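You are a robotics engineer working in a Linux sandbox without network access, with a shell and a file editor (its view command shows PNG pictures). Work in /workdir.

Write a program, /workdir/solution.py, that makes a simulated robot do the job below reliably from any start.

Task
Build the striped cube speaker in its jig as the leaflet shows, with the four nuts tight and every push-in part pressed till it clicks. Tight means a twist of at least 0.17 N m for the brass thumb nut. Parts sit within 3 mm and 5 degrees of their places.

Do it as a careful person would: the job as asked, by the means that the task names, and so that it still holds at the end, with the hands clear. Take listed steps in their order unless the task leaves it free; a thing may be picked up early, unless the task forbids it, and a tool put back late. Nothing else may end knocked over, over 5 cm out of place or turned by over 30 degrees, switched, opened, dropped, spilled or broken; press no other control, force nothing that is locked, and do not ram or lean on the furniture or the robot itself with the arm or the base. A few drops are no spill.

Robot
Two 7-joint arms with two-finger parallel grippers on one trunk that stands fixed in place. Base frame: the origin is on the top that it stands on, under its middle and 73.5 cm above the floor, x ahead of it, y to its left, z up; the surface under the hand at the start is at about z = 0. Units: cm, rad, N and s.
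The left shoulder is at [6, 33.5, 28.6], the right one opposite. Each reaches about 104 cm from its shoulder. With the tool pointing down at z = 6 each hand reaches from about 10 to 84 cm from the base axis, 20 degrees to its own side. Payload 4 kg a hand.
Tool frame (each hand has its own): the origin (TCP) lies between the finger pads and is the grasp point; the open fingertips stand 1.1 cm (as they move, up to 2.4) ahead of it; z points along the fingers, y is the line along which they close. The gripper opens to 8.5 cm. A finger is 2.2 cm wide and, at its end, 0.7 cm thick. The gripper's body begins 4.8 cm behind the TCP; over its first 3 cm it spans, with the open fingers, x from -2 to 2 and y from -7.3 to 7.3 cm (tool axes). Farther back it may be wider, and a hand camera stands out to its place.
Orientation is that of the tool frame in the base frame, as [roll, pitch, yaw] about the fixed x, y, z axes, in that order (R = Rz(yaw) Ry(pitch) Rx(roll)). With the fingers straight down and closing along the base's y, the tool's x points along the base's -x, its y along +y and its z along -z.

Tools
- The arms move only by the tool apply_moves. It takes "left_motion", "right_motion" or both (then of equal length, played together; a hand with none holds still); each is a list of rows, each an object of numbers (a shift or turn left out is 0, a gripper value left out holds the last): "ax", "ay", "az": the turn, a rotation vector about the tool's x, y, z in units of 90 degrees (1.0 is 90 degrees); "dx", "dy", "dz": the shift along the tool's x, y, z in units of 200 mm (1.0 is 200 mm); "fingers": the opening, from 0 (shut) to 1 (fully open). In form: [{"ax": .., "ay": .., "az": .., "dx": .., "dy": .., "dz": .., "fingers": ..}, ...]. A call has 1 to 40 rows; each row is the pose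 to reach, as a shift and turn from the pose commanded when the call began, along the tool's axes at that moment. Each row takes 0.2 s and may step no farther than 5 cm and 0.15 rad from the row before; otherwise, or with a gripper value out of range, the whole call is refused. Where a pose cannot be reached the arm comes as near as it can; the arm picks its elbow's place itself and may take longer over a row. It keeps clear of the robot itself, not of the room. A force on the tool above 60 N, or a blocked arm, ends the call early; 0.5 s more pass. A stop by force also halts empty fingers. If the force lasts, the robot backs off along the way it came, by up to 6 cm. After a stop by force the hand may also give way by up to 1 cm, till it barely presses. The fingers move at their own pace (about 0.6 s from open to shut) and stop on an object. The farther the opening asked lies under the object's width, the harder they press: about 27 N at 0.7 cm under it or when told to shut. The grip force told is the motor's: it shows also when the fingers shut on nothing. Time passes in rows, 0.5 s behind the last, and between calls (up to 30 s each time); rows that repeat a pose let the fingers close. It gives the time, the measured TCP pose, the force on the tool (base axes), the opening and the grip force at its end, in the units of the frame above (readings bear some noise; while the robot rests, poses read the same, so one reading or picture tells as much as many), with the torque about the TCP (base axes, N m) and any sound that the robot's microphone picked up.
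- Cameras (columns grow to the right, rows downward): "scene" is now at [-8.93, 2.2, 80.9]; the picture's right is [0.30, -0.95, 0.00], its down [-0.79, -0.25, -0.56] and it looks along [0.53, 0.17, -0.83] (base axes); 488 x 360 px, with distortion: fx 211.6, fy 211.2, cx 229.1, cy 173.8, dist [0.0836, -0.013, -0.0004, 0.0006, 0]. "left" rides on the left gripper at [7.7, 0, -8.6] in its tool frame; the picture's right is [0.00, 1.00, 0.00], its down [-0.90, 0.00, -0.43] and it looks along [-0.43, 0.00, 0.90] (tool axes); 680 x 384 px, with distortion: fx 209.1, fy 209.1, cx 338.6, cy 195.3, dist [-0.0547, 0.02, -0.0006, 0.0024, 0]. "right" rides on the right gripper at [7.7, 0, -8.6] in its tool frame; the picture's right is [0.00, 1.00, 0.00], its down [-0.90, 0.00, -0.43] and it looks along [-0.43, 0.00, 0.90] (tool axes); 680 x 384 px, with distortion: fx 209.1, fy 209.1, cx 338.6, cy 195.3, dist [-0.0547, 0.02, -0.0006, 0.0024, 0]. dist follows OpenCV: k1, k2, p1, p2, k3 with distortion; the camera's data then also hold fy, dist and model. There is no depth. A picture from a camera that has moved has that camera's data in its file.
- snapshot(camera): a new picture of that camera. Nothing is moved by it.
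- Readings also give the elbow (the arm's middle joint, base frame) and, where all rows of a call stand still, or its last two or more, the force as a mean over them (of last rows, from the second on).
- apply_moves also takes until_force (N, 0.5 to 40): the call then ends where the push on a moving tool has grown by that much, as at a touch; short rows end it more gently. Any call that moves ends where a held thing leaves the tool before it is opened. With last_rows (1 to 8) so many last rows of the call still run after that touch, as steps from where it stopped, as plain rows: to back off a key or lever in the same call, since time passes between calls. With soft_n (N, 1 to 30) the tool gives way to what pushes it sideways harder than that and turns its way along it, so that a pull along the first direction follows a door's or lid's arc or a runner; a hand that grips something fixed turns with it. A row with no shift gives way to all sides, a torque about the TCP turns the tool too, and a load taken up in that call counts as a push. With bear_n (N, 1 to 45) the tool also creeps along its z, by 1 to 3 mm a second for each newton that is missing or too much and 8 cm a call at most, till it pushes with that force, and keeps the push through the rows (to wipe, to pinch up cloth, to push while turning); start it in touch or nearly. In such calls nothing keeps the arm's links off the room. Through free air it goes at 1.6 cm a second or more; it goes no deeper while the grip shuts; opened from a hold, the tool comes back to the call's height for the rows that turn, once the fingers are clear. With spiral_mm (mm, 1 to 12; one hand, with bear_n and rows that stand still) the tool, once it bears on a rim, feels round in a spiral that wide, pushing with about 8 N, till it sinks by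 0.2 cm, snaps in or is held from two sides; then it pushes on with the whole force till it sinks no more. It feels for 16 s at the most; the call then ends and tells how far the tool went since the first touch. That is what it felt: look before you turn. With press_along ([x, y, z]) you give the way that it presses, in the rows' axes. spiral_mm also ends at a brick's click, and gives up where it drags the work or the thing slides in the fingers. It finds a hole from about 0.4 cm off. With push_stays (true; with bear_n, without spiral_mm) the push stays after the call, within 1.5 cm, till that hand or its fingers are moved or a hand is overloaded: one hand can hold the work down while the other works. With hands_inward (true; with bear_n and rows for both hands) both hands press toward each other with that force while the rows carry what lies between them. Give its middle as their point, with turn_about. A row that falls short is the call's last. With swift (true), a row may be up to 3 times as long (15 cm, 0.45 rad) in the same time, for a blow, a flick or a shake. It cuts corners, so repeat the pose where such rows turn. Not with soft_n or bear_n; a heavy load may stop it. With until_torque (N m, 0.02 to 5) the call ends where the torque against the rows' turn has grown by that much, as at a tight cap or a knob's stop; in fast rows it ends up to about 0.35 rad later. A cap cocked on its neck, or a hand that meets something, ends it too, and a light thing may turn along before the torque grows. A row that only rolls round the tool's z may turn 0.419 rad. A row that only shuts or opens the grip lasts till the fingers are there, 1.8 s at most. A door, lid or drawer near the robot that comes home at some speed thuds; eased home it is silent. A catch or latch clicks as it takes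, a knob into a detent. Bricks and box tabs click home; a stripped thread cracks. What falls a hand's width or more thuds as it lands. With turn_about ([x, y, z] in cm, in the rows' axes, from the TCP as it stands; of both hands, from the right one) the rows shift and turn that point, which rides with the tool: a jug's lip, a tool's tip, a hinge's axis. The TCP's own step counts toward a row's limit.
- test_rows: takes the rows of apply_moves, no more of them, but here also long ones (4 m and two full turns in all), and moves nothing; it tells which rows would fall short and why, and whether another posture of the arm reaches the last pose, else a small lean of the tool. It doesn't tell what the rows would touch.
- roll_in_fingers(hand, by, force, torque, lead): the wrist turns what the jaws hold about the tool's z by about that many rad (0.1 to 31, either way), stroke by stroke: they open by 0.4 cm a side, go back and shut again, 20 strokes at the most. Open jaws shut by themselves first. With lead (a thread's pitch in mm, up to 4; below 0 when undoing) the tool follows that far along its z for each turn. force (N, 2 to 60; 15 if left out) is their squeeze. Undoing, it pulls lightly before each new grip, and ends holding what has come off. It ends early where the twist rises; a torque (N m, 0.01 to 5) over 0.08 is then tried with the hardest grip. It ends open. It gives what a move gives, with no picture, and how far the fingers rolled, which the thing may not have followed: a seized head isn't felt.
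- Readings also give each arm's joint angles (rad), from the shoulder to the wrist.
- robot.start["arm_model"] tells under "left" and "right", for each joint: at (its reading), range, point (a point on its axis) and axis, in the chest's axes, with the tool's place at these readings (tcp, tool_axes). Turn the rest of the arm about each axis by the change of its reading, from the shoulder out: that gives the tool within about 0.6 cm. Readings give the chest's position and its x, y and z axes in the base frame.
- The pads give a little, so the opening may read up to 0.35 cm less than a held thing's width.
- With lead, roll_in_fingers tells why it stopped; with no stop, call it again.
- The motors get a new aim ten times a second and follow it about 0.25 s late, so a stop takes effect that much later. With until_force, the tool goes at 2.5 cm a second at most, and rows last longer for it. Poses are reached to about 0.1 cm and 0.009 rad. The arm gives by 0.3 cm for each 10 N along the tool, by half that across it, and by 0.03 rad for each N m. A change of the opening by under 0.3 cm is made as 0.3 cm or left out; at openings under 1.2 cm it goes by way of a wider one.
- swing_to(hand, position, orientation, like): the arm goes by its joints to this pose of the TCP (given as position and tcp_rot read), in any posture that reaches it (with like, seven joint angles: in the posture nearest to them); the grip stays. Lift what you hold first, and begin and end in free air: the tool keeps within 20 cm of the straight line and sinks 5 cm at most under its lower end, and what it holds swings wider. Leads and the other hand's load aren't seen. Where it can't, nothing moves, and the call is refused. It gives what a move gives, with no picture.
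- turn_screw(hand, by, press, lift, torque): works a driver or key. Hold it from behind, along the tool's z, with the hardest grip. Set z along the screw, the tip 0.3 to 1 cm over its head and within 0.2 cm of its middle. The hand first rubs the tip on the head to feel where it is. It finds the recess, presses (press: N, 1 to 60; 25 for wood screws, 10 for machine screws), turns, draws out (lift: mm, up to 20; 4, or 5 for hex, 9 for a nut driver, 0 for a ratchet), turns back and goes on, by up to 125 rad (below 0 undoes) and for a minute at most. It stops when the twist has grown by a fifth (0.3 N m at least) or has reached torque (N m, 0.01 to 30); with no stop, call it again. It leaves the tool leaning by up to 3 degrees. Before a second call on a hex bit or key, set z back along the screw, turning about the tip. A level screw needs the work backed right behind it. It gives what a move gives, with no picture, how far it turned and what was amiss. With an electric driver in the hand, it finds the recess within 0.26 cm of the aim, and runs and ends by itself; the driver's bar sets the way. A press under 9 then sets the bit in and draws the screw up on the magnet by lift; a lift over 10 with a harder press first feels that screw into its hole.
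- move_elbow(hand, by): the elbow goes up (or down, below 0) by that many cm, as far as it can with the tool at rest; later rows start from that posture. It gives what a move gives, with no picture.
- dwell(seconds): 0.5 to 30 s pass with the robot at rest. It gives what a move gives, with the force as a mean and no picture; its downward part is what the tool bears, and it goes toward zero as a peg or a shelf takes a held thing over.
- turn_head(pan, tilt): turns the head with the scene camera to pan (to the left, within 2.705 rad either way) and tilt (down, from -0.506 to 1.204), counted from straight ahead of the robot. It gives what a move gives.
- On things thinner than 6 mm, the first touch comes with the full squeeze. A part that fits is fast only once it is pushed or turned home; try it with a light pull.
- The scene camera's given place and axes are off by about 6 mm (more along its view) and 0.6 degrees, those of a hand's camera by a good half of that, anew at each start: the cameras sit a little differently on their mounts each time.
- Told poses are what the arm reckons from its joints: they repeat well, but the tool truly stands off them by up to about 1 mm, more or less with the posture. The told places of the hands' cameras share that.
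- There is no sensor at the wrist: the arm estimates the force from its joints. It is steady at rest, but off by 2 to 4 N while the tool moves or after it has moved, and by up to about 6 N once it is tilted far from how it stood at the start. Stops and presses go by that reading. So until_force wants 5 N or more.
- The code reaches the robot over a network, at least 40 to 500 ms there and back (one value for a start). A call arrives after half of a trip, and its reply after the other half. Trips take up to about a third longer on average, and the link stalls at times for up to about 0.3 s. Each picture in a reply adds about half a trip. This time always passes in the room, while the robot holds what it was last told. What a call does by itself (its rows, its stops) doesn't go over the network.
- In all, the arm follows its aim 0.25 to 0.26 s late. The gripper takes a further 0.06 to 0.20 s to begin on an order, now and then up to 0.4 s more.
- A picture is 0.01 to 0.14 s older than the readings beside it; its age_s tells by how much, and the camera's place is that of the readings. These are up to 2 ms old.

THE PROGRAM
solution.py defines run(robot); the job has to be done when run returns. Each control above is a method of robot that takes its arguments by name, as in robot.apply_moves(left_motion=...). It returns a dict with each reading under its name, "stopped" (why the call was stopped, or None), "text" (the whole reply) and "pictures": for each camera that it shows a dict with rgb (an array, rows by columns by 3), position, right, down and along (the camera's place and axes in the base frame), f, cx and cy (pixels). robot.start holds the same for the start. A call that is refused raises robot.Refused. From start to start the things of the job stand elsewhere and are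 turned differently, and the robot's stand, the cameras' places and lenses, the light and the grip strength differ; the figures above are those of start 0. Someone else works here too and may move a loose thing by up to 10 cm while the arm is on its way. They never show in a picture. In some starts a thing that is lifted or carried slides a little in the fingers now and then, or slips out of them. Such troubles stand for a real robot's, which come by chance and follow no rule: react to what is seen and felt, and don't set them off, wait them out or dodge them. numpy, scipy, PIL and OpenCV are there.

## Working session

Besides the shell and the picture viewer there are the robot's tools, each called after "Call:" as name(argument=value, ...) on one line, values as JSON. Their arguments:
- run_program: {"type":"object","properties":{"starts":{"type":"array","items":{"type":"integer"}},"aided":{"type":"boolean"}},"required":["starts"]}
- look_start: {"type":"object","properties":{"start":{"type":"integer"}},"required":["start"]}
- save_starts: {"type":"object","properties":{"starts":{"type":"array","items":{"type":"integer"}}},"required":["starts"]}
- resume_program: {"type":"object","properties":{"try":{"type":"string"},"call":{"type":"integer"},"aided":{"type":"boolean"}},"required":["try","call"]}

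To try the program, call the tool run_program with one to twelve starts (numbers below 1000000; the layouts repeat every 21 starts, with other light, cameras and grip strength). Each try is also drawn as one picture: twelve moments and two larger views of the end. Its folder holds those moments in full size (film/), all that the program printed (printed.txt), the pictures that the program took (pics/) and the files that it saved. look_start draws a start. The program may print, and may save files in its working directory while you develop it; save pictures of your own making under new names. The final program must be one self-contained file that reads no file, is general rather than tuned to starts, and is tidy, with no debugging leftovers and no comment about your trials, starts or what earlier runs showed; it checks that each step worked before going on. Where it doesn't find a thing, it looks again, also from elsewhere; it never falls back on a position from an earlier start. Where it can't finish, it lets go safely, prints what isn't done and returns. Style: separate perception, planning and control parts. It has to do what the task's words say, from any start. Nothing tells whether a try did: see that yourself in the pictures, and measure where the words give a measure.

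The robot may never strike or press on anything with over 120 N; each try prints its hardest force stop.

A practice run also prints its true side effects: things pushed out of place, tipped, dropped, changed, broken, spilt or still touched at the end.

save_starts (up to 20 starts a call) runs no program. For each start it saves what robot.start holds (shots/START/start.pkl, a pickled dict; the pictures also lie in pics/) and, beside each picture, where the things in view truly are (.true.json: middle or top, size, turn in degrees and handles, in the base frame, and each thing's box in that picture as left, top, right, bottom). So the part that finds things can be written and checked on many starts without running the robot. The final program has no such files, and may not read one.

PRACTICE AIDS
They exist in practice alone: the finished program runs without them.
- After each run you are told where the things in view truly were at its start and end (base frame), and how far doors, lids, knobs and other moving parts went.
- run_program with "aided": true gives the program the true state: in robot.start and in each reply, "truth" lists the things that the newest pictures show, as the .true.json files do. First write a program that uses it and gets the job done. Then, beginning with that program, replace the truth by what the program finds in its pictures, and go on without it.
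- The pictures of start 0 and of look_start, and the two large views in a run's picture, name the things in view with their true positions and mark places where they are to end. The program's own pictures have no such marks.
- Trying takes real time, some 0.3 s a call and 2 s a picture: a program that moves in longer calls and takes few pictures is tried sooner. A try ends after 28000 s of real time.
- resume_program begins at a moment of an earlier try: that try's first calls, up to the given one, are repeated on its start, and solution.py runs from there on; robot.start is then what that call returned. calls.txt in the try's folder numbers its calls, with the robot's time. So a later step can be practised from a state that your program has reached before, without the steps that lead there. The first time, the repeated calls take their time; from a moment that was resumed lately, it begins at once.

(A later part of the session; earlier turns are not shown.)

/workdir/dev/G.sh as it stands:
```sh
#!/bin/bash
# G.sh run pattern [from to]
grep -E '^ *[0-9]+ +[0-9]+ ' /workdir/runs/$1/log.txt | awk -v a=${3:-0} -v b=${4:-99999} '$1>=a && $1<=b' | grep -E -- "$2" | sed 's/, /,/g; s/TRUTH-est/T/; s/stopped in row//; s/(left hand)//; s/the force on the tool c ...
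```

```bash
cd /workdir; for r in 017_start25 017_start27; do W=150 dev/G.sh $r 'inspect (front|thumb|button|knob|tweeter|grille)|lowered (thumb|button|knob|tweeter|grille|front)|spiral [0-9-]' | sed 's/agree//; s/yaw.*//'; done; grep -h "survey \[" runs/017*/log.txt | cut -c1-50
```

```text
 264 494 lowered front plate 1.065 ['']
 275 507 inspect front plate [0.03,0.05,0.0] 0.008  0.879 0.965 T [-0.11,-0.03,-0.0] 
 286 526 lowered thumb nut 0.564 ['']
 329 651 inspect thumb nut [0.06,0.03,-0.03] 0.000  0.863 1.000 T [-0.17,-0.05,-0.07] 
 340 669 lowered thumb nut 0.535 ['']
 383 795 inspect thumb nut [0.12,-0.12,-0.02] 0.000  0.927 0.869 T [-0.09,0.01,-0.08] 
 394 813 lowered thumb nut 0.845 ['']
 395 830 spiral 0.517 None
 442 982 inspect thumb nut [0.11,-0.03,0.1] 0.000  0.900 1.000 T [-0.01,0.06,-0.01] 
 464 1015 lowered thumb nut 0.580 ['']
 507 1140 inspect thumb nut [0.05,-0.03,0.07] 0.000  0.963 0.999 T [-0.03,0.0,-0.07] 
 565 1257 lowered button 0.087 ['']
 574 1274 inspect button [-0.05,0.02,0.04] 0.000  0.844 1.000 
 599 1309 lowered knob 0.123 ['']
 607 1323 inspect knob [-0.03,-0.02,-0.06] 0.000  1.000 1.000 
 631 1361 lowered knob 0.133 ['']
 639 1375 inspect knob [0.01,-0.01,-0.01] 0.000  0.887 1.000 
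 663 1410 lowered tweeter 0.094 ['']
 671 1423 inspect tweeter [0.06,-0.06,-0.07] 0.000  0.704 0.935 T [-0.08,0.08,0.07] 
 681 1439 lowered grille -0.034 ['']
 689 1453 inspect grille [0.11,-0.04,-0.07] 0.069  0.818 0.922 
 289 494 lowered front plate -0.060 ['']
 295 502 inspect front plate [0.05,0.06,-0.01] 0.005  0.893 0.966 T [-0.04,0.07,0.01] 
 306 522 lowered thumb nut 0.540 ['']
 349 647 inspect thumb nut [0.15,0.13,-0.07] 0.000  0.888 1.000 T [-0.0,0.04,-0.03] 
 364 668 lowered thumb nut 0.501 ['']
 407 790 inspect thumb nut [-0.04,-0.01,-0.03] 0.000  0.883 0.994 T [-0.09,0.05,-0.07] 
 420 811 lowered thumb nut 0.843 ['']
 421 828 spiral 0.402 None
 468 974 inspect thumb nut [0.19,-0.03,-0.02] 0.000  0.942 1.000 T [-0.01,0.02,0.02] 
 509 1033 lowered thumb nut 0.552 ['']
 552 1155 inspect thumb nut [-0.06,-0.12,0.05] 0.000  0.911 1.000 T [-0.08,0.04,-0.06] 
 602 1241 lowered button 0.096 ['']
 611 1258 inspect button [0.08,0.03,0.03] 0.000  0.859 1.000 
 632 1288 lowered knob 0.088 ['']
 640 1302 inspect knob [-0.0,-0.0,-0.02] 0.000  0.981 1.000 
 668 1340 lowered knob 0.070 ['']
 676 1353 inspect knob [0.0,0.03,0.03] 0.000  0.889 1.000 
 703 1390 lowered tweeter 0.099 ['']
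 711 1403 inspect tweeter [0.04,-0.0,0.12] 0.001  0.586 0.937 T [-0.1,0.06,-0.12] 
 721 1417 lowered grille -0.104 ['']
 729 1431 inspect grille [0.11,-0.02,-0.03] 0.042  0.830 0.835 
  28     74 survey [] [-0.02, 0.02, -0.06] [('base
  28     70 survey [] [0.02, 0.01, -0.02] [('base'
  28     69 survey [] [-0.0, 0.02, -0.04] [('base'
  28     71 survey [] [0.02, -0.01, -0.03] [('base
  28     66 survey [] [-0.0, -0.03, -0.04] [('base
  28     68 survey [] [-0.01, -0.01, -0.04] [('bas
```

```bash
cd /workdir; W=170 dev/G.sh 017_start23 '.' 216 240 | cut -c1-150; echo; W=170 dev/G.sh 017_start38 '.' 120 130 | cut -c1-150;  W=170 dev/G.sh 017_start38 '.' 159 172 | cut -c1-150
```

```text
 216 440 # apply 2 [76.8,21.68,9.61] w 2.320 F [-0.4,-0.6,-0.4] T -0.070 
 218 442 # apply 3 [76.63,21.57,5.79] w 2.320 F [0.5,-0.8,1.2] T -0.010 
 219 444 # apply 6 until_f=6.0 [76.8,21.58,3.11] w 2.320 F [0.2,-1.0,0.8] T -0.030 
 220 445 # apply 1 [76.69,21.66,3.04] w 1.320 F [0.2,-0.9,0.9] T -0.110 
 221 445 take walnut ring off [0.01,0.19,-0.03] agree 0.617 0.000 w 1.320 T [-0.19,0.07,0.15] yaw 179.0 tilt 0
 222 447 # apply 3 [76.77,21.61,4.64] w 1.270 F [-0.8,-0.5,-2.0] T -0.270 
 223 449 # apply 18 [70.69,18.15,18.31] w 0.000 F [0.6,-0.3,0.6] T -0.240 thud 10 : the held thing left the tool
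 223 449 SETBACK walnut ring a move ended 20.4 cm short; 10 : the held thing left the tool
 224 451 # apply 1 [70.67,18.18,18.29] w 2.280 F [0.6,-0.6,0.0] T -0.160 
 225 452 # apply 4 [70.51,18.17,20.82] w 2.280 F [1.0,-0.5,-1.1] T -0.040 
 226 457 # apply 21 [73.44,18.1,24.67] w 2.280 F [0.1,-0.5,-0.6] T -0.060 
 228 463 # apply 20 [76.42,19.09,24.73] w 2.280 F [0.7,-0.9,-0.6] T -0.020 
 229 463 searched walnut ring 0 [[78.1,18.7,0.0]]
 229 463 transfer walnut ring [78.06,18.75] merit 1.497 drop 0.000 turn 0.002 at [-5.34,0.0,3.1]
 230 466 # apply 9 [72.7,18.63,9.53] w 2.280 F [1.1,-0.9,0.8] T -0.180 
 232 468 # apply 3 [72.77,18.71,5.8] w 2.280 F [1.0,-0.5,1.6] T -0.090 
 233 470 # apply 6 until_f=6.0 [72.84,18.68,3.18] w 2.280 F [0.3,-1.3,1.3] T 0.130 
 234 471 # apply 1 [72.81,18.66,3.14] w 1.270 F [-0.4,-1.5,1.6] T 0.090 
 235 471 take walnut ring off [0.1,0.08,0.07] agree 0.796 0.000 w 1.270 T [0.02,0.09,0.05] yaw 180.0 tilt 0
 236 473 # apply 3 [72.86,18.72,4.61] w 1.270 F [1.0,-1.0,-1.8] T -0.180 
 237 477 # apply 16 [51.32,11.82,17.6] w 0.000 F [0.9,-1.6,1.3] T -0.060 15 : the held thing left the tool
 237 477 SETBACK walnut ring a move ended 0.8 cm short; 15 : the held thing left the tool
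 238 478 # apply 1 [51.32,11.83,17.6] w 2.280 F [0.9,-1.5,0.8] T -0.080 
 239 480 # apply 4 [51.28,11.84,20.08] w 2.280 F [1.0,-1.4,-1.0] T -0.080 
 240 485 # apply 20 [53.86,11.92,18.48] w 2.280 F [0.7,-1.0,1.4] T 0.030 

 120 249 # apply 21 [47.88,12.02,11.18] w 2.310 F [0.1,-0.5,-0.8] T -0.080 
 122 251 # apply 3 [47.83,12.02,7.38] w 2.310 F [-0.1,-1.0,0.2] T -0.010 
 123 252 # apply 6 until_f=6.0 [47.81,12.08,4.66] w 2.310 F [-0.4,-1.1,0.7] T -0.080 
 124 253 # apply 1 [47.83,12.09,4.76] w 1.290 F [-0.6,-1.6,0.1] T -0.090 
 125 253 take birch ring off [-0.06,0.07,0.03] agree 0.841 0.000 w 1.290 T [0.02,0.06,0.05] yaw -180.0 tilt 0
 126 255 # apply 3 [47.87,12.01,6.2] w 0.000 F [-0.5,-0.7,-1.7] T -0.170 3 : the held thing left the tool
 126 255 SETBACK birch ring a move ended 0.1 cm short; 3 : the held thing left the tool
 127 256 # apply 1 [47.87,12.02,6.18] w 2.280 F [-0.6,-0.8,-1.8] T -0.170 
 128 258 # apply 4 [47.81,12.04,8.69] w 2.280 F [0.3,-0.9,-2.3] T -0.270 
 129 262 # apply 21 [50.34,11.88,18.53] w 2.280 F [-1.1,-1.1,-0.3] T 0.050 
 130 263 # apply 2 [50.31,11.9,18.5] w 2.280 F [-0.6,-1.5,-0.2] T -0.100 
 159 324 searched birch ring 0 [[53.1,12.1,1.6],[102.4,28.9,-0.0]]
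 159 324 transfer birch ring [53.11,12.1] merit 1.242 drop 1.200 turn 0.004 at [-5.34,0.0,3.1]
 160 331 # apply 21 [43.29,22.5,15.97] w 2.280 F [-0.3,-0.3,-0.3] T -0.120 
 161 334 # apply 16 [47.73,11.92,11.22] w 2.280 F [-1.4,-1.4,0.1] T -0.080 
 163 336 # apply 3 [47.75,12.09,7.42] w 2.280 F [-0.2,-1.5,-0.2] T -0.100 
 164 338 # apply 7 until_f=6.0 [47.81,11.95,4.71] w 2.280 F [-0.6,-0.1,0.6] T 0.050 
 165 339 # apply 1 [47.8,11.95,4.69] w 1.290 F [-0.8,-0.5,-0.3] T 0.020 
 166 339 take birch ring off [0.06,0.05,-0.03] agree 0.917 0.000 w 1.290 T [0.04,0.01,0.04] yaw -179.0 tilt 0
 167 340 # apply 3 [47.82,11.98,6.22] w 1.290 F [-0.1,0.0,-1.5] T -0.380 
 168 342 # apply 12 [47.79,12.01,16.86] w 0.000 F [0.2,-0.6,-0.8] T -0.010 5 : the held thing left the tool
 168 342 SETBACK birch ring a move ended 13.8 cm short; 5 : the held thing left the tool
 169 343 # apply 1 [47.81,12.0,16.86] w 2.280 F [0.7,-1.1,-1.1] T 0.040 
 170 344 # apply 4 [47.77,12.03,19.35] w 2.280 F [-0.6,-0.4,-0.8] T -0.140 
 171 349 # apply 21 [50.22,12.12,22.81] w 2.280 F [-1.0,-1.6,-0.1] T -0.050 
```

```bash
cd /workdir; for r in 017_start28 017_start38; do for N in $(dev/G.sh $r 'started' | awk '{print $1}'); do Q=1 W=190 dev/G.sh $r '# apply' $((N+1)) $((N+6)) | sed 's/ T [-0-9.]*//; s/# apply//' | cut -c1-130| sed -n '1,2p;5,6p'; echo; done; done
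```

```text
 286 535  1 [52.32,16.57,15.24] w 3.280 F [0.4,-0.9,-0.9] q [0.26,0.58,-0.12,1.58,0.08,0.97,0.46] 
 287 536  2 until_f=6.0 [52.29,16.59,14.38] w 3.280 F [0.1,-0.4,-1.6] q [0.26,0.6,-0.12,1.6,0.08,0.95,0.46] 
 290 546  9 [52.29,16.5,14.45] w 3.200 F [-0.1,-0.5,-2.6] q [1.02,0.9,1.26,1.62,-0.88,1.3,-1.45] 
 291 549  9 [52.33,16.66,14.41] w 2.320 F [-0.4,2.2,-2.2] q [-0.13,0.74,-0.81,1.58,0.59,1.08,0.03] 

 340 676  1 [61.64,16.48,15.24] w 3.200 F [-0.7,0.8,-1.5] q [0.09,0.81,-0.41,1.2,0.32,1.19,0.35] 
 341 677  2 until_f=6.0 [61.53,16.61,14.31] w 3.200 F [-0.2,0.8,0.7] q [0.08,0.82,-0.41,1.22,0.32,1.17,0.36] 
 344 686  9 [61.55,16.58,14.32] w 3.240 F [0.5,-0.6,-1.6] q [0.75,0.94,1.01,1.26,-0.78,1.34,-1.62] 
 345 690  9 [61.57,16.59,14.39] w 2.360 F [-2.0,-1.5,0.7] q [-0.16,1.0,-1.03,1.21,0.84,1.35,0.05] 

 396 821  1 [52.36,7.36,15.31] w 3.280 F [0.0,-0.4,-3.3] q [0.29,0.69,-0.37,1.42,0.26,1.07,0.15] 
 397 822  2 until_f=6.0 [52.28,7.37,14.46] w 3.280 F [0.6,-0.2,1.0] q [0.29,0.7,-0.36,1.44,0.27,1.05,0.14] 
 400 831  9 [52.25,7.36,14.42] w 3.200 F [0.1,-1.9,-0.1] q [1.1,0.93,1.2,1.48,-0.88,1.33,-1.68] 
 401 834  9 [52.31,7.45,14.51] w 2.320 F [-2.1,0.5,1.2] q [0.05,0.84,-0.86,1.43,0.65,1.18,-0.13] 

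 463 985  1 [61.57,7.33,15.29] w 3.240 F [-0.1,-0.1,-1.3] q [0.32,0.86,-0.24,1.04,0.19,1.25,0.31] 
 464 986  2 until_f=6.0 [61.49,7.35,14.29] w 3.240 F [0.9,-1.0,0.9] q [0.32,0.87,-0.24,1.07,0.19,1.23,0.31] 
 467 996  9 [61.48,7.3,14.26] w 3.200 F [0.6,-1.3,0.5] q [0.83,1.0,0.98,1.1,-0.78,1.4,-1.83] 
 468 1000  9 [61.59,7.29,14.37] w 2.320 F [1.2,0.9,2.0] q [0.04,1.06,-1.04,1.05,0.86,1.42,-0.05] 

 380 718  1 [62.27,16.64,15.28] w 3.270 F [0.7,1.1,-0.1] q [0.24,0.78,-0.08,1.19,0.06,1.17,0.53] 
 381 719  2 until_f=6.0 [62.26,16.59,14.34] w 3.270 F [-0.1,0.4,1.1] q [0.25,0.8,-0.08,1.19,0.06,1.16,0.53] 
 384 728  9 [62.27,16.54,14.36] w 3.200 F [-0.2,-0.7,1.4] q [0.75,0.98,1.06,1.22,-0.82,1.38,-1.6] 
 385 731  9 [62.33,16.57,14.41] w 2.280 F [1.9,-1.1,1.0] q [-0.13,1.0,-0.98,1.18,0.8,1.35,0.08] 

 439 859  1 [71.49,16.65,15.26] w 3.270 F [0.1,-0.3,0.6] q [0.17,1.06,-0.28,0.63,0.25,1.47,0.52] 
 440 860  2 until_f=6.0 [71.49,16.54,14.36] w 3.270 F [0.9,-0.9,0.2] q [0.17,1.07,-0.28,0.65,0.25,1.45,0.52] 
 443 870  9 [71.47,16.52,14.34] w 3.230 F [0.2,-0.8,0.4] q [0.5,1.13,0.96,0.69,-0.83,1.57,-1.79] 
 444 874  9 [71.49,16.72,14.49] w 2.310 F [-1.1,0.4,2.7] q [0.02,1.17,-0.94,0.65,0.84,1.55,0.32] 

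 493 1006  1 [62.37,7.38,15.31] w 3.230 F [-0.5,-1.4,-0.5] q [0.24,0.91,-0.45,1.0,0.37,1.3,0.22] 
 494 1008  2 until_f=6.0 [62.4,7.36,14.45] w 3.230 F [-0.1,-0.1,1.6] q [0.23,0.92,-0.45,1.02,0.37,1.27,0.22] 
 497 1017  9 [62.41,7.32,14.43] w 3.200 F [-0.5,-0.7,1.5] q [0.83,1.03,1.04,1.06,-0.84,1.44,-1.81] 
 498 1020  9 [62.33,7.41,14.46] w 2.310 F [-1.5,0.6,0.9] q [0.07,1.06,-0.98,1.01,0.82,1.42,-0.0] 

 553 1167  1 [71.61,7.42,15.07] w 3.270 F [0.4,-1.1,-0.1] q [0.36,1.2,-0.05,0.31,0.05,1.64,0.48] 
 554 1168  1 until_f=6.0 [71.64,7.01,14.5] w 3.270 F [-0.9,-0.5,-1.6] q [0.36,1.18,-0.05,0.36,0.04,1.59,0.47] 
 557 1180  9 [71.66,7.03,14.43] w 3.230 F [-0.2,-1.5,-0.6] q [0.45,1.18,0.47,0.38,-0.44,1.61,-2.12] 
 558 1184  9 [71.54,7.4,14.47] w 2.380 F [-5.4,4.1,1.3] q [0.32,1.2,-0.36,0.35,0.34,1.61,0.42] 
```

```bash
cd /workdir && ls && wc -l src/*
```

```text
build.sh
dev
pics
runs
shots
solution.py
src
start0
    9 src/00_head.py
   79 src/10_geometry.py
   34 src/15_hand.py
  157 src/20_parts.py
   29 src/25_steps.py
  107 src/30_view.py
  111 src/32_detect.py
  124 src/34_fit.py
  126 src/40_scene.py
  125 src/50_reach.py
  170 src/52_grasp.py
  139 src/60_arm.py
  174 src/70_hand.py
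  238 src/80_job.py
 1622 total
```

```bash
cd /workdir && cat src/00_head* src/10_geometry* src/15_hand* src/20_parts* src/25_steps*
```

```text
"""Builds the striped cube speaker in its jig with the left arm and its hand camera."""

from dataclasses import dataclass
from functools import cached_property, lru_cache

import cv2
import numpy as np
from scipy.spatial import ConvexHull
from scipy.spatial.transform import Rotation
# ======================================================================================
# Geometry helpers.  A pose is a 4 x 4 matrix; lengths are in cm, angles in rad.
# ======================================================================================

PI = np.pi
UP = np.array([0.0, 0.0, 1.0])
FINGERS_DOWN = np.diag([-1.0, 1.0, -1.0, 1.0])


def pose_of(position=(0, 0, 0), turn=(0, 0, 0)):
    """The pose with this position and this rotation vector."""
    pose = np.eye(4)
    pose[:3, :3] = cv2.Rodrigues(np.array(turn, float))[0]
    pose[:3, 3] = position
    return pose


def flat_pose(x, y, z=0.0, yaw=0.0):
    return pose_of((x, y, z), (0, 0, yaw))


def shifted(pose, shift):
    """The pose moved along the base frame's axes."""
    return pose_of(shift) @ pose


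def inverse(pose):
    return np.linalg.inv(pose)


def apply(pose, points):
    return np.asarray(points, float) @ pose[:3, :3].T + pose[:3, 3]


def turn_of(pose):
    return Rotation.from_matrix(pose[:3, :3]).as_rotvec()


def mean_pose(poses):
    poses = np.array(poses)
    return pose_of(poses[:, :3, 3].mean(0), Rotation.from_matrix(poses[:, :3, :3]).mean().as_rotvec())


def yaw_of(pose):
    return np.arctan2(pose[1, 0], pose[0, 0])


def tilt_of(pose):
    return np.arccos(min(1.0, pose[2, 2]))


def wrap(angle, period=2 * PI):
    return (angle + period / 2) % period - period / 2


def norm(vector, axis=None):
    return np.linalg.norm(vector, axis=axis)


def gap_between(a, b):
    """Level distance of two poses."""
    return norm(a[:2, 3] - b[:2, 3])


def tool_pose(position, yaw, lean=(0, 0)):
    """Fingers down, turned by yaw, then leaned so that they point towards (x, y) = lean."""
    return pose_of(position, (lean[1], -lean[0], 0)) @ flat_pose(0, 0, 0, yaw) @ FINGERS_DOWN


def yaw_and_lean(tool):
    """The inverse of tool_pose."""
    along = tool[:3, 2]
    level = norm(along[:2])
    lean = along[:2] * np.arctan2(level, -along[2]) / max(level, 1e-9)
    return yaw_of(pose_of(turn=(-lean[1], lean[0], 0)) @ tool @ FINGERS_DOWN), lean


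def corners(xs, ys, zs):
    return np.array([(x, y, z) for x in xs for y in ys for z in zs], float)
# ======================================================================================
# The shape of the hand, in the tool frame.
# ======================================================================================

FULL_OPENING = 8.5
FINGER_HALF_WIDTH = 1.1
CAMERA_IN_TOOL = pose_of((7.69, 0, -8.69), (0, -0.4454, 0)) @ flat_pose(0, 0, 0, PI / 2)


def tip_reach(opening):
    """How far the fingertips stand ahead of the TCP: they swing on an arc."""
    return np.sqrt(5.715 ** 2 - (opening / 2 - 0.5) ** 2) - 3.21


def finger_hulls(opening):
    """Convex hulls round the fingertips, the fingers, their links and the palm."""
    half, tip = opening / 2, tip_reach(opening)
    across = (-FINGER_HALF_WIDTH, FINGER_HALF_WIDTH)
    fingertip = corners(across, (half, half + 0.7), (tip - 0.6, tip))
    finger = corners(across, (half, half + 1.25), (tip - 3.9, tip - 0.6))
    links = np.vstack([corners((-1.95, 1.95), (half - 0.1, half + 3.1), [tip - 4.0]),
                       corners((-1.95, 1.95), (0.5, 7.4), [-6.5])])
    palm = corners((-2, 2), (0, 3.75), (-4.7, -6.5))
    return [hull * (1, side, 1) for hull in (fingertip, finger, links, palm) for side in (1, -1)]


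def hand_hulls(opening):
    """The fingers' hulls and those of the body, its plug, the camera and the wrist."""
    angles = np.arange(8) * PI / 4 + PI / 8
    body = np.array([(4.1 * np.cos(a), 4.1 * np.sin(a), z) for a in angles for z in (-7.8, -14)])
    plug = corners((-5.4, -3), (-1.5, 1.5), (-7.8, -14))
    camera = apply(CAMERA_IN_TOOL, corners((-2.3, 2.3), (-2.3, 2.3), (0.2, -3)))
    wrist = np.vstack([corners((-4.7, 4.7), (-4.7, 4.7), (-14, -35)), corners([10], (-4.5, 4.5), (-16, -22))])
    return finger_hulls(opening) + [body, plug, camera, wrist]
# ======================================================================================
# The parts of the kit.  A part's frame lies in the middle of its underside, z up.
# ======================================================================================

HALF_PLATE = 6.0
ROD_SPOTS = [(-4.6, 4.6), (4.6, 4.6), (-4.6, -4.6), (4.6, -4.6)]
ROD_TOP = 12.9
PIN_SPOTS = [(-4.6, 0), (4.6, 0), (0, 4.6)]


def circle(radius, z, at=(0, 0), underside=False):
    """Edge points as rows of position, direction and the normal of the face that shows them."""
    count = int(12 + 16 * radius ** 0.7)
    angles = np.arange(count) * 2 * PI / count
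    out = np.stack([np.cos(angles), np.sin(angles), 0 * angles], 1)
    return np.hstack([(*at, z) + radius * out, np.cross(UP, out), out if underside else UP + 0 * out])


def rectangle(half_x, half_y, z, at=(0, 0), rounding=0.15, underside=False):
    rows = []
    for out, depth, length in (((1, 0, 0), half_x, half_y), ((-1, 0, 0), half_x, half_y),
                               ((0, 1, 0), half_y, half_x), ((0, -1, 0), half_y, half_x)):
        along = np.cross(UP, out)
        for step in np.linspace(rounding - length, length - rounding, int(3 + 3.5 * length)):
            point = np.array([*at, z]) + depth * np.array(out) + step * along
            rows.append([*point, *along, *(out if underside else UP)])
    return np.array(rows)


def cylinder(radius, top, bottom=0.0):
    return np.vstack([circle(radius, top), circle(radius, bottom, underside=True)])


def band(inner, outer):
    return lambda x, y: (np.hypot(x, y) >= inner) & (np.hypot(x, y) <= outer)


def patch(half_x, half_y, hole=0.0):
    return lambda x, y: (abs(x) <= half_x) & (abs(y) <= half_y) & (np.hypot(x, y) >= hole)


def border(half_x, half_y, width=0.5):
    return lambda x, y: patch(half_x + width, half_y + width)(x, y) & ~patch(half_x, half_y)(x, y)


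@dataclass(eq=False)
class Kind:
    """half: half its length and width.  period: the turn that leaves it the same, 0 if round.
    looks: (region, tone, present) of its top face.  It is gripped across `width`, with the
    fingertips `tip_height` above its underside.  A plate has a `hole` and is held by its wall.
    `tender` is the width of a middle that is not to be pressed on.  At least the share `clarity`
    of its edges must show for it to be recognised."""
    name: str
    height: float
    half: tuple
    period: float
    edges: np.ndarray
    looks: list
    width: float = 0.0
    tip_height: float = 0.0
    hole: float = 0.0
    bumps: tuple = ()
    tender: float = 0.0
    clarity: float = 0.48

    @property
    def radius(self):
        return float(np.hypot(*self.half)) if self.period else self.half[0]

    @cached_property
    def outline(self):
        """Points round its underside."""
        return (rectangle(*self.half, 0, rounding=0) if self.period else circle(self.radius, 0))[:, :3]

    @cached_property
    def top(self):
        """Points all over its top, dense enough that no finger fits between them."""
        grid = corners(*[np.arange(-self.radius, self.radius, 0.6)] * 2, [0])
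        grid = grid[(outline_distance(self, grid) < 0) & (norm(grid, 1) >= self.hole)]
        rims = [self.outline] + [circle(self.hole, 0)[:, :3]] * bool(self.hole)
        return np.vstack([np.vstack([grid, *rims]) + self.height * UP, *(bump[:, :3] for bump in self.bumps)])


def outline_distance(kind, local):
    """Level distance from points in a part's frame to its outline, negative inside."""
    if not kind.period:
        return norm(local[..., :2], -1) - kind.radius
    beyond = abs(local[..., :2]) - kind.half
    return norm(np.maximum(beyond, 0), -1) + np.minimum(beyond.max(-1), 0)


def plate_edges(height):
    return np.vstack([rectangle(HALF_PLATE, HALF_PLATE, height, rounding=0.7),
                      rectangle(HALF_PLATE, HALF_PLATE, 0, rounding=0.7, underside=True)[::2]])


def plate(name, wood, height, hole, tip_height, period=PI / 2, marks=(), bumps=()):
    edges = [plate_edges(height), circle(hole, height), *marks, *bumps]
    edges += [circle(0.34, height, spot)[::2] for spot in ROD_SPOTS]
    looks = [(patch(5.8, 5.8, hole + 0.2), wood, True), (band(hole + 0.2, hole + 1.2), wood, True),
             (band(0, hole - 0.6), "table", True), (border(6.2, 6.2), wood, False)]
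    return Kind(name, height, (HALF_PLATE, HALF_PLATE), period, np.vstack(edges), looks,
                HALF_PLATE - hole, tip_height, hole, bumps)


def disc(name, radius, height, edges, looks, tip_height, **others):
    looks = looks + [(band(radius + 0.2, radius + 0.6), "table", True)]
    return Kind(name, height, (radius, radius), 0.0, np.vstack(edges), looks, 2 * radius, tip_height, **others)


JIG_BLOCKS = [rectangle(2.1, 2.1, 0.9, at, rounding=0) for at in corners((-5.5, 5.5), (-5.5, 5.5), [0])[:, :2]]
BASE = Kind("base", 1.6, (HALF_PLATE, HALF_PLATE), 2 * PI,
            np.vstack([rectangle(HALF_PLATE, HALF_PLATE, 1.6, rounding=0.7), rectangle(0.93, 2.53, 1.6, (2.6, 0)),
                       rectangle(1.03, 2.23, 1.6, (-2.6, 0)), circle(1.03, 1.6, (0, -2.6)),
                       circle(0.4, 3.15, (0, 2.3))]),
            [(patch(5.8, 5.8), "walnut", True), (border(6.2, 6.2), "walnut", False),
             (lambda x, y: border(6.2, 6.2, 1.2)(x, y) & (np.minimum(abs(x), abs(y)) > 4), "birch", True)],
            bumps=[circle(0.3, ROD_TOP, spot) for spot in ROD_SPOTS] + JIG_BLOCKS)
BIRCH_RING = plate("birch ring", "birch", 1.9, 4.68, 0.6)
WALNUT_RING = plate("walnut ring", "walnut", 1.9, 4.68, 0.6)
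BOARD = plate("driver board", "birch", 1.6, 2.36, 0.4)
FRONT = plate("front plate", "walnut", 1.2, 2.44, 0.3, 2 * PI,
              [circle(0.97, 1.2, (0, -4.5))], [circle(0.3, 2.0, spot) for spot in PIN_SPOTS])
BATTERY = Kind("battery", 2.2, (0.9, 2.5), PI,
               np.vstack([rectangle(0.82, 2.42, 2.13, rounding=0.3), rectangle(0.85, 2.45, 0.1, rounding=0.3, underside=True)]),
               [(patch(0.8, 2.4), "blue", True), (border(1.1, 2.7), "blue", False)], 1.8, 1.0)
AMPLIFIER = Kind("amplifier", 2.2, (1.0, 2.2), PI,
                 np.vstack([rectangle(1.0, 1.5, 2.2), rectangle(1.0, 2.2, 0.65, underside=True),
                            rectangle(1.0, 2.2, 0, underside=True)]),
                 [(patch(0.9, 1.4), "grey", True), (patch(0.9, 1.4), "pale", True),
                  (border(1.2, 1.7), "pale", False), (border(1.3, 2.5), "table", True)], 2.0, 1.0)
PORT = disc("port tube", 1.0, 4.8, [cylinder(1.0, 4.8), circle(0.78, 4.8)], [(band(0.5, 1.0), "orange", True)], 3.0)
FELT = disc("felt damper", 1.37, 4.0, [cylinder(1.37, 4.0), circle(0.47, 4.0)],
            [(band(0.6, 1.25), "pale", True), (band(0, 0.3), "pale", False)], 2.2)
DRIVER = disc("cone driver", 2.8, 3.6, [cylinder(2.8, 3.6, 2.8), circle(2.31, 3.52)],
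              [(band(0, 2.1), "pale", True), (band(2.45, 2.75), "pale", False)], 2.9, tender=4.8)
GRILLE = disc("grille", 2.8, 1.2, [circle(2.78, 1.15)], [(band(0, 2.6), "grey", True)], 0.5, tender=4.4)
NUT = disc("thumb nut", 1.2, 1.4, [cylinder(1.14, 1.38, 0.35), circle(0.3, 1.36)], [(band(0.5, 1.1), "brass", True)], 0.35)
KNOB = disc("knob", 1.0, 1.6, [circle(0.93, 1.6)],
            [(band(0, 0.85), "grey", True), (band(0, 0.85), "pale", True)], 0.5, clarity=0.78)
BUTTON = disc("button", 0.8, 1.3, [circle(0.74, 1.29), circle(0.8, 0.04, underside=True)], [(band(0, 0.65), "red", True)], 0.4)
TWEETER = disc("tweeter", 0.95, 1.4, [circle(0.76, 1.36), circle(0.93, 0.02, underside=True)],
               [(band(0, 0.6), "orange", True)], 0.6, tender=1.5)

KIT = {BASE: 1, BIRCH_RING: 2, WALNUT_RING: 2, BOARD: 1, FRONT: 1, DRIVER: 1, BATTERY: 1, PORT: 1, FELT: 1,
       GRILLE: 1, NUT: 4, BUTTON: 1, TWEETER: 1, KNOB: 2, AMPLIFIER: 1}


@dataclass(eq=False)
class Part:
    kind: Kind
    pose: np.ndarray
    score: float = 0.0

    @property
    def top(self):
        return apply(self.pose, self.kind.top)
@dataclass
class Step:
    """One part of the leaflet: its spot in the frame of its host, which is the last plate put on,
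    the height over that seat at which it first meets something, and how it is made fast."""
    kind: Kind
    spot: tuple
    entry: float
    fixing: str = "laid"


LEAFLET = [
    Step(AMPLIFIER, (-2.6, 0, 1.0), 0.6, "pushed"),
    Step(BATTERY, (2.6, 0, 1.0), 0.6, "pushed"),
    Step(FELT, (0, 2.3, 1.6), 1.6),
    Step(PORT, (0, -2.6, 1.0), 0.6, "pushed"),
    Step(BIRCH_RING, (0, 0, 1.6), ROD_TOP - 1.6),
    Step(WALNUT_RING, (0, 0, 1.9), ROD_TOP - 3.5),
    Step(BIRCH_RING, (0, 0, 1.9), ROD_TOP - 5.4),
    Step(WALNUT_RING, (0, 0, 1.9), ROD_TOP - 7.3),
    Step(BOARD, (0, 0, 1.9), ROD_TOP - 9.2),
    Step(DRIVER, (0, 0, -1.2), 2.8),
    Step(FRONT, (0, 0, 1.6), ROD_TOP - 10.8),
    *(Step(NUT, (*spot, 1.2), ROD_TOP - 12.0, "screwed") for spot in ROD_SPOTS),
    Step(BUTTON, (0, 4.6, 1.2), 0.8, "pushed"),
    Step(KNOB, (-4.6, 0, 1.2), 0.8, "pushed"),
    Step(KNOB, (4.6, 0, 1.2), 0.8, "pushed"),
    Step(TWEETER, (0, -4.5, 0.8), 0.4, "pushed"),
    Step(GRILLE, (0, 0, 0.9), 0.3, "pushed"),
]
```

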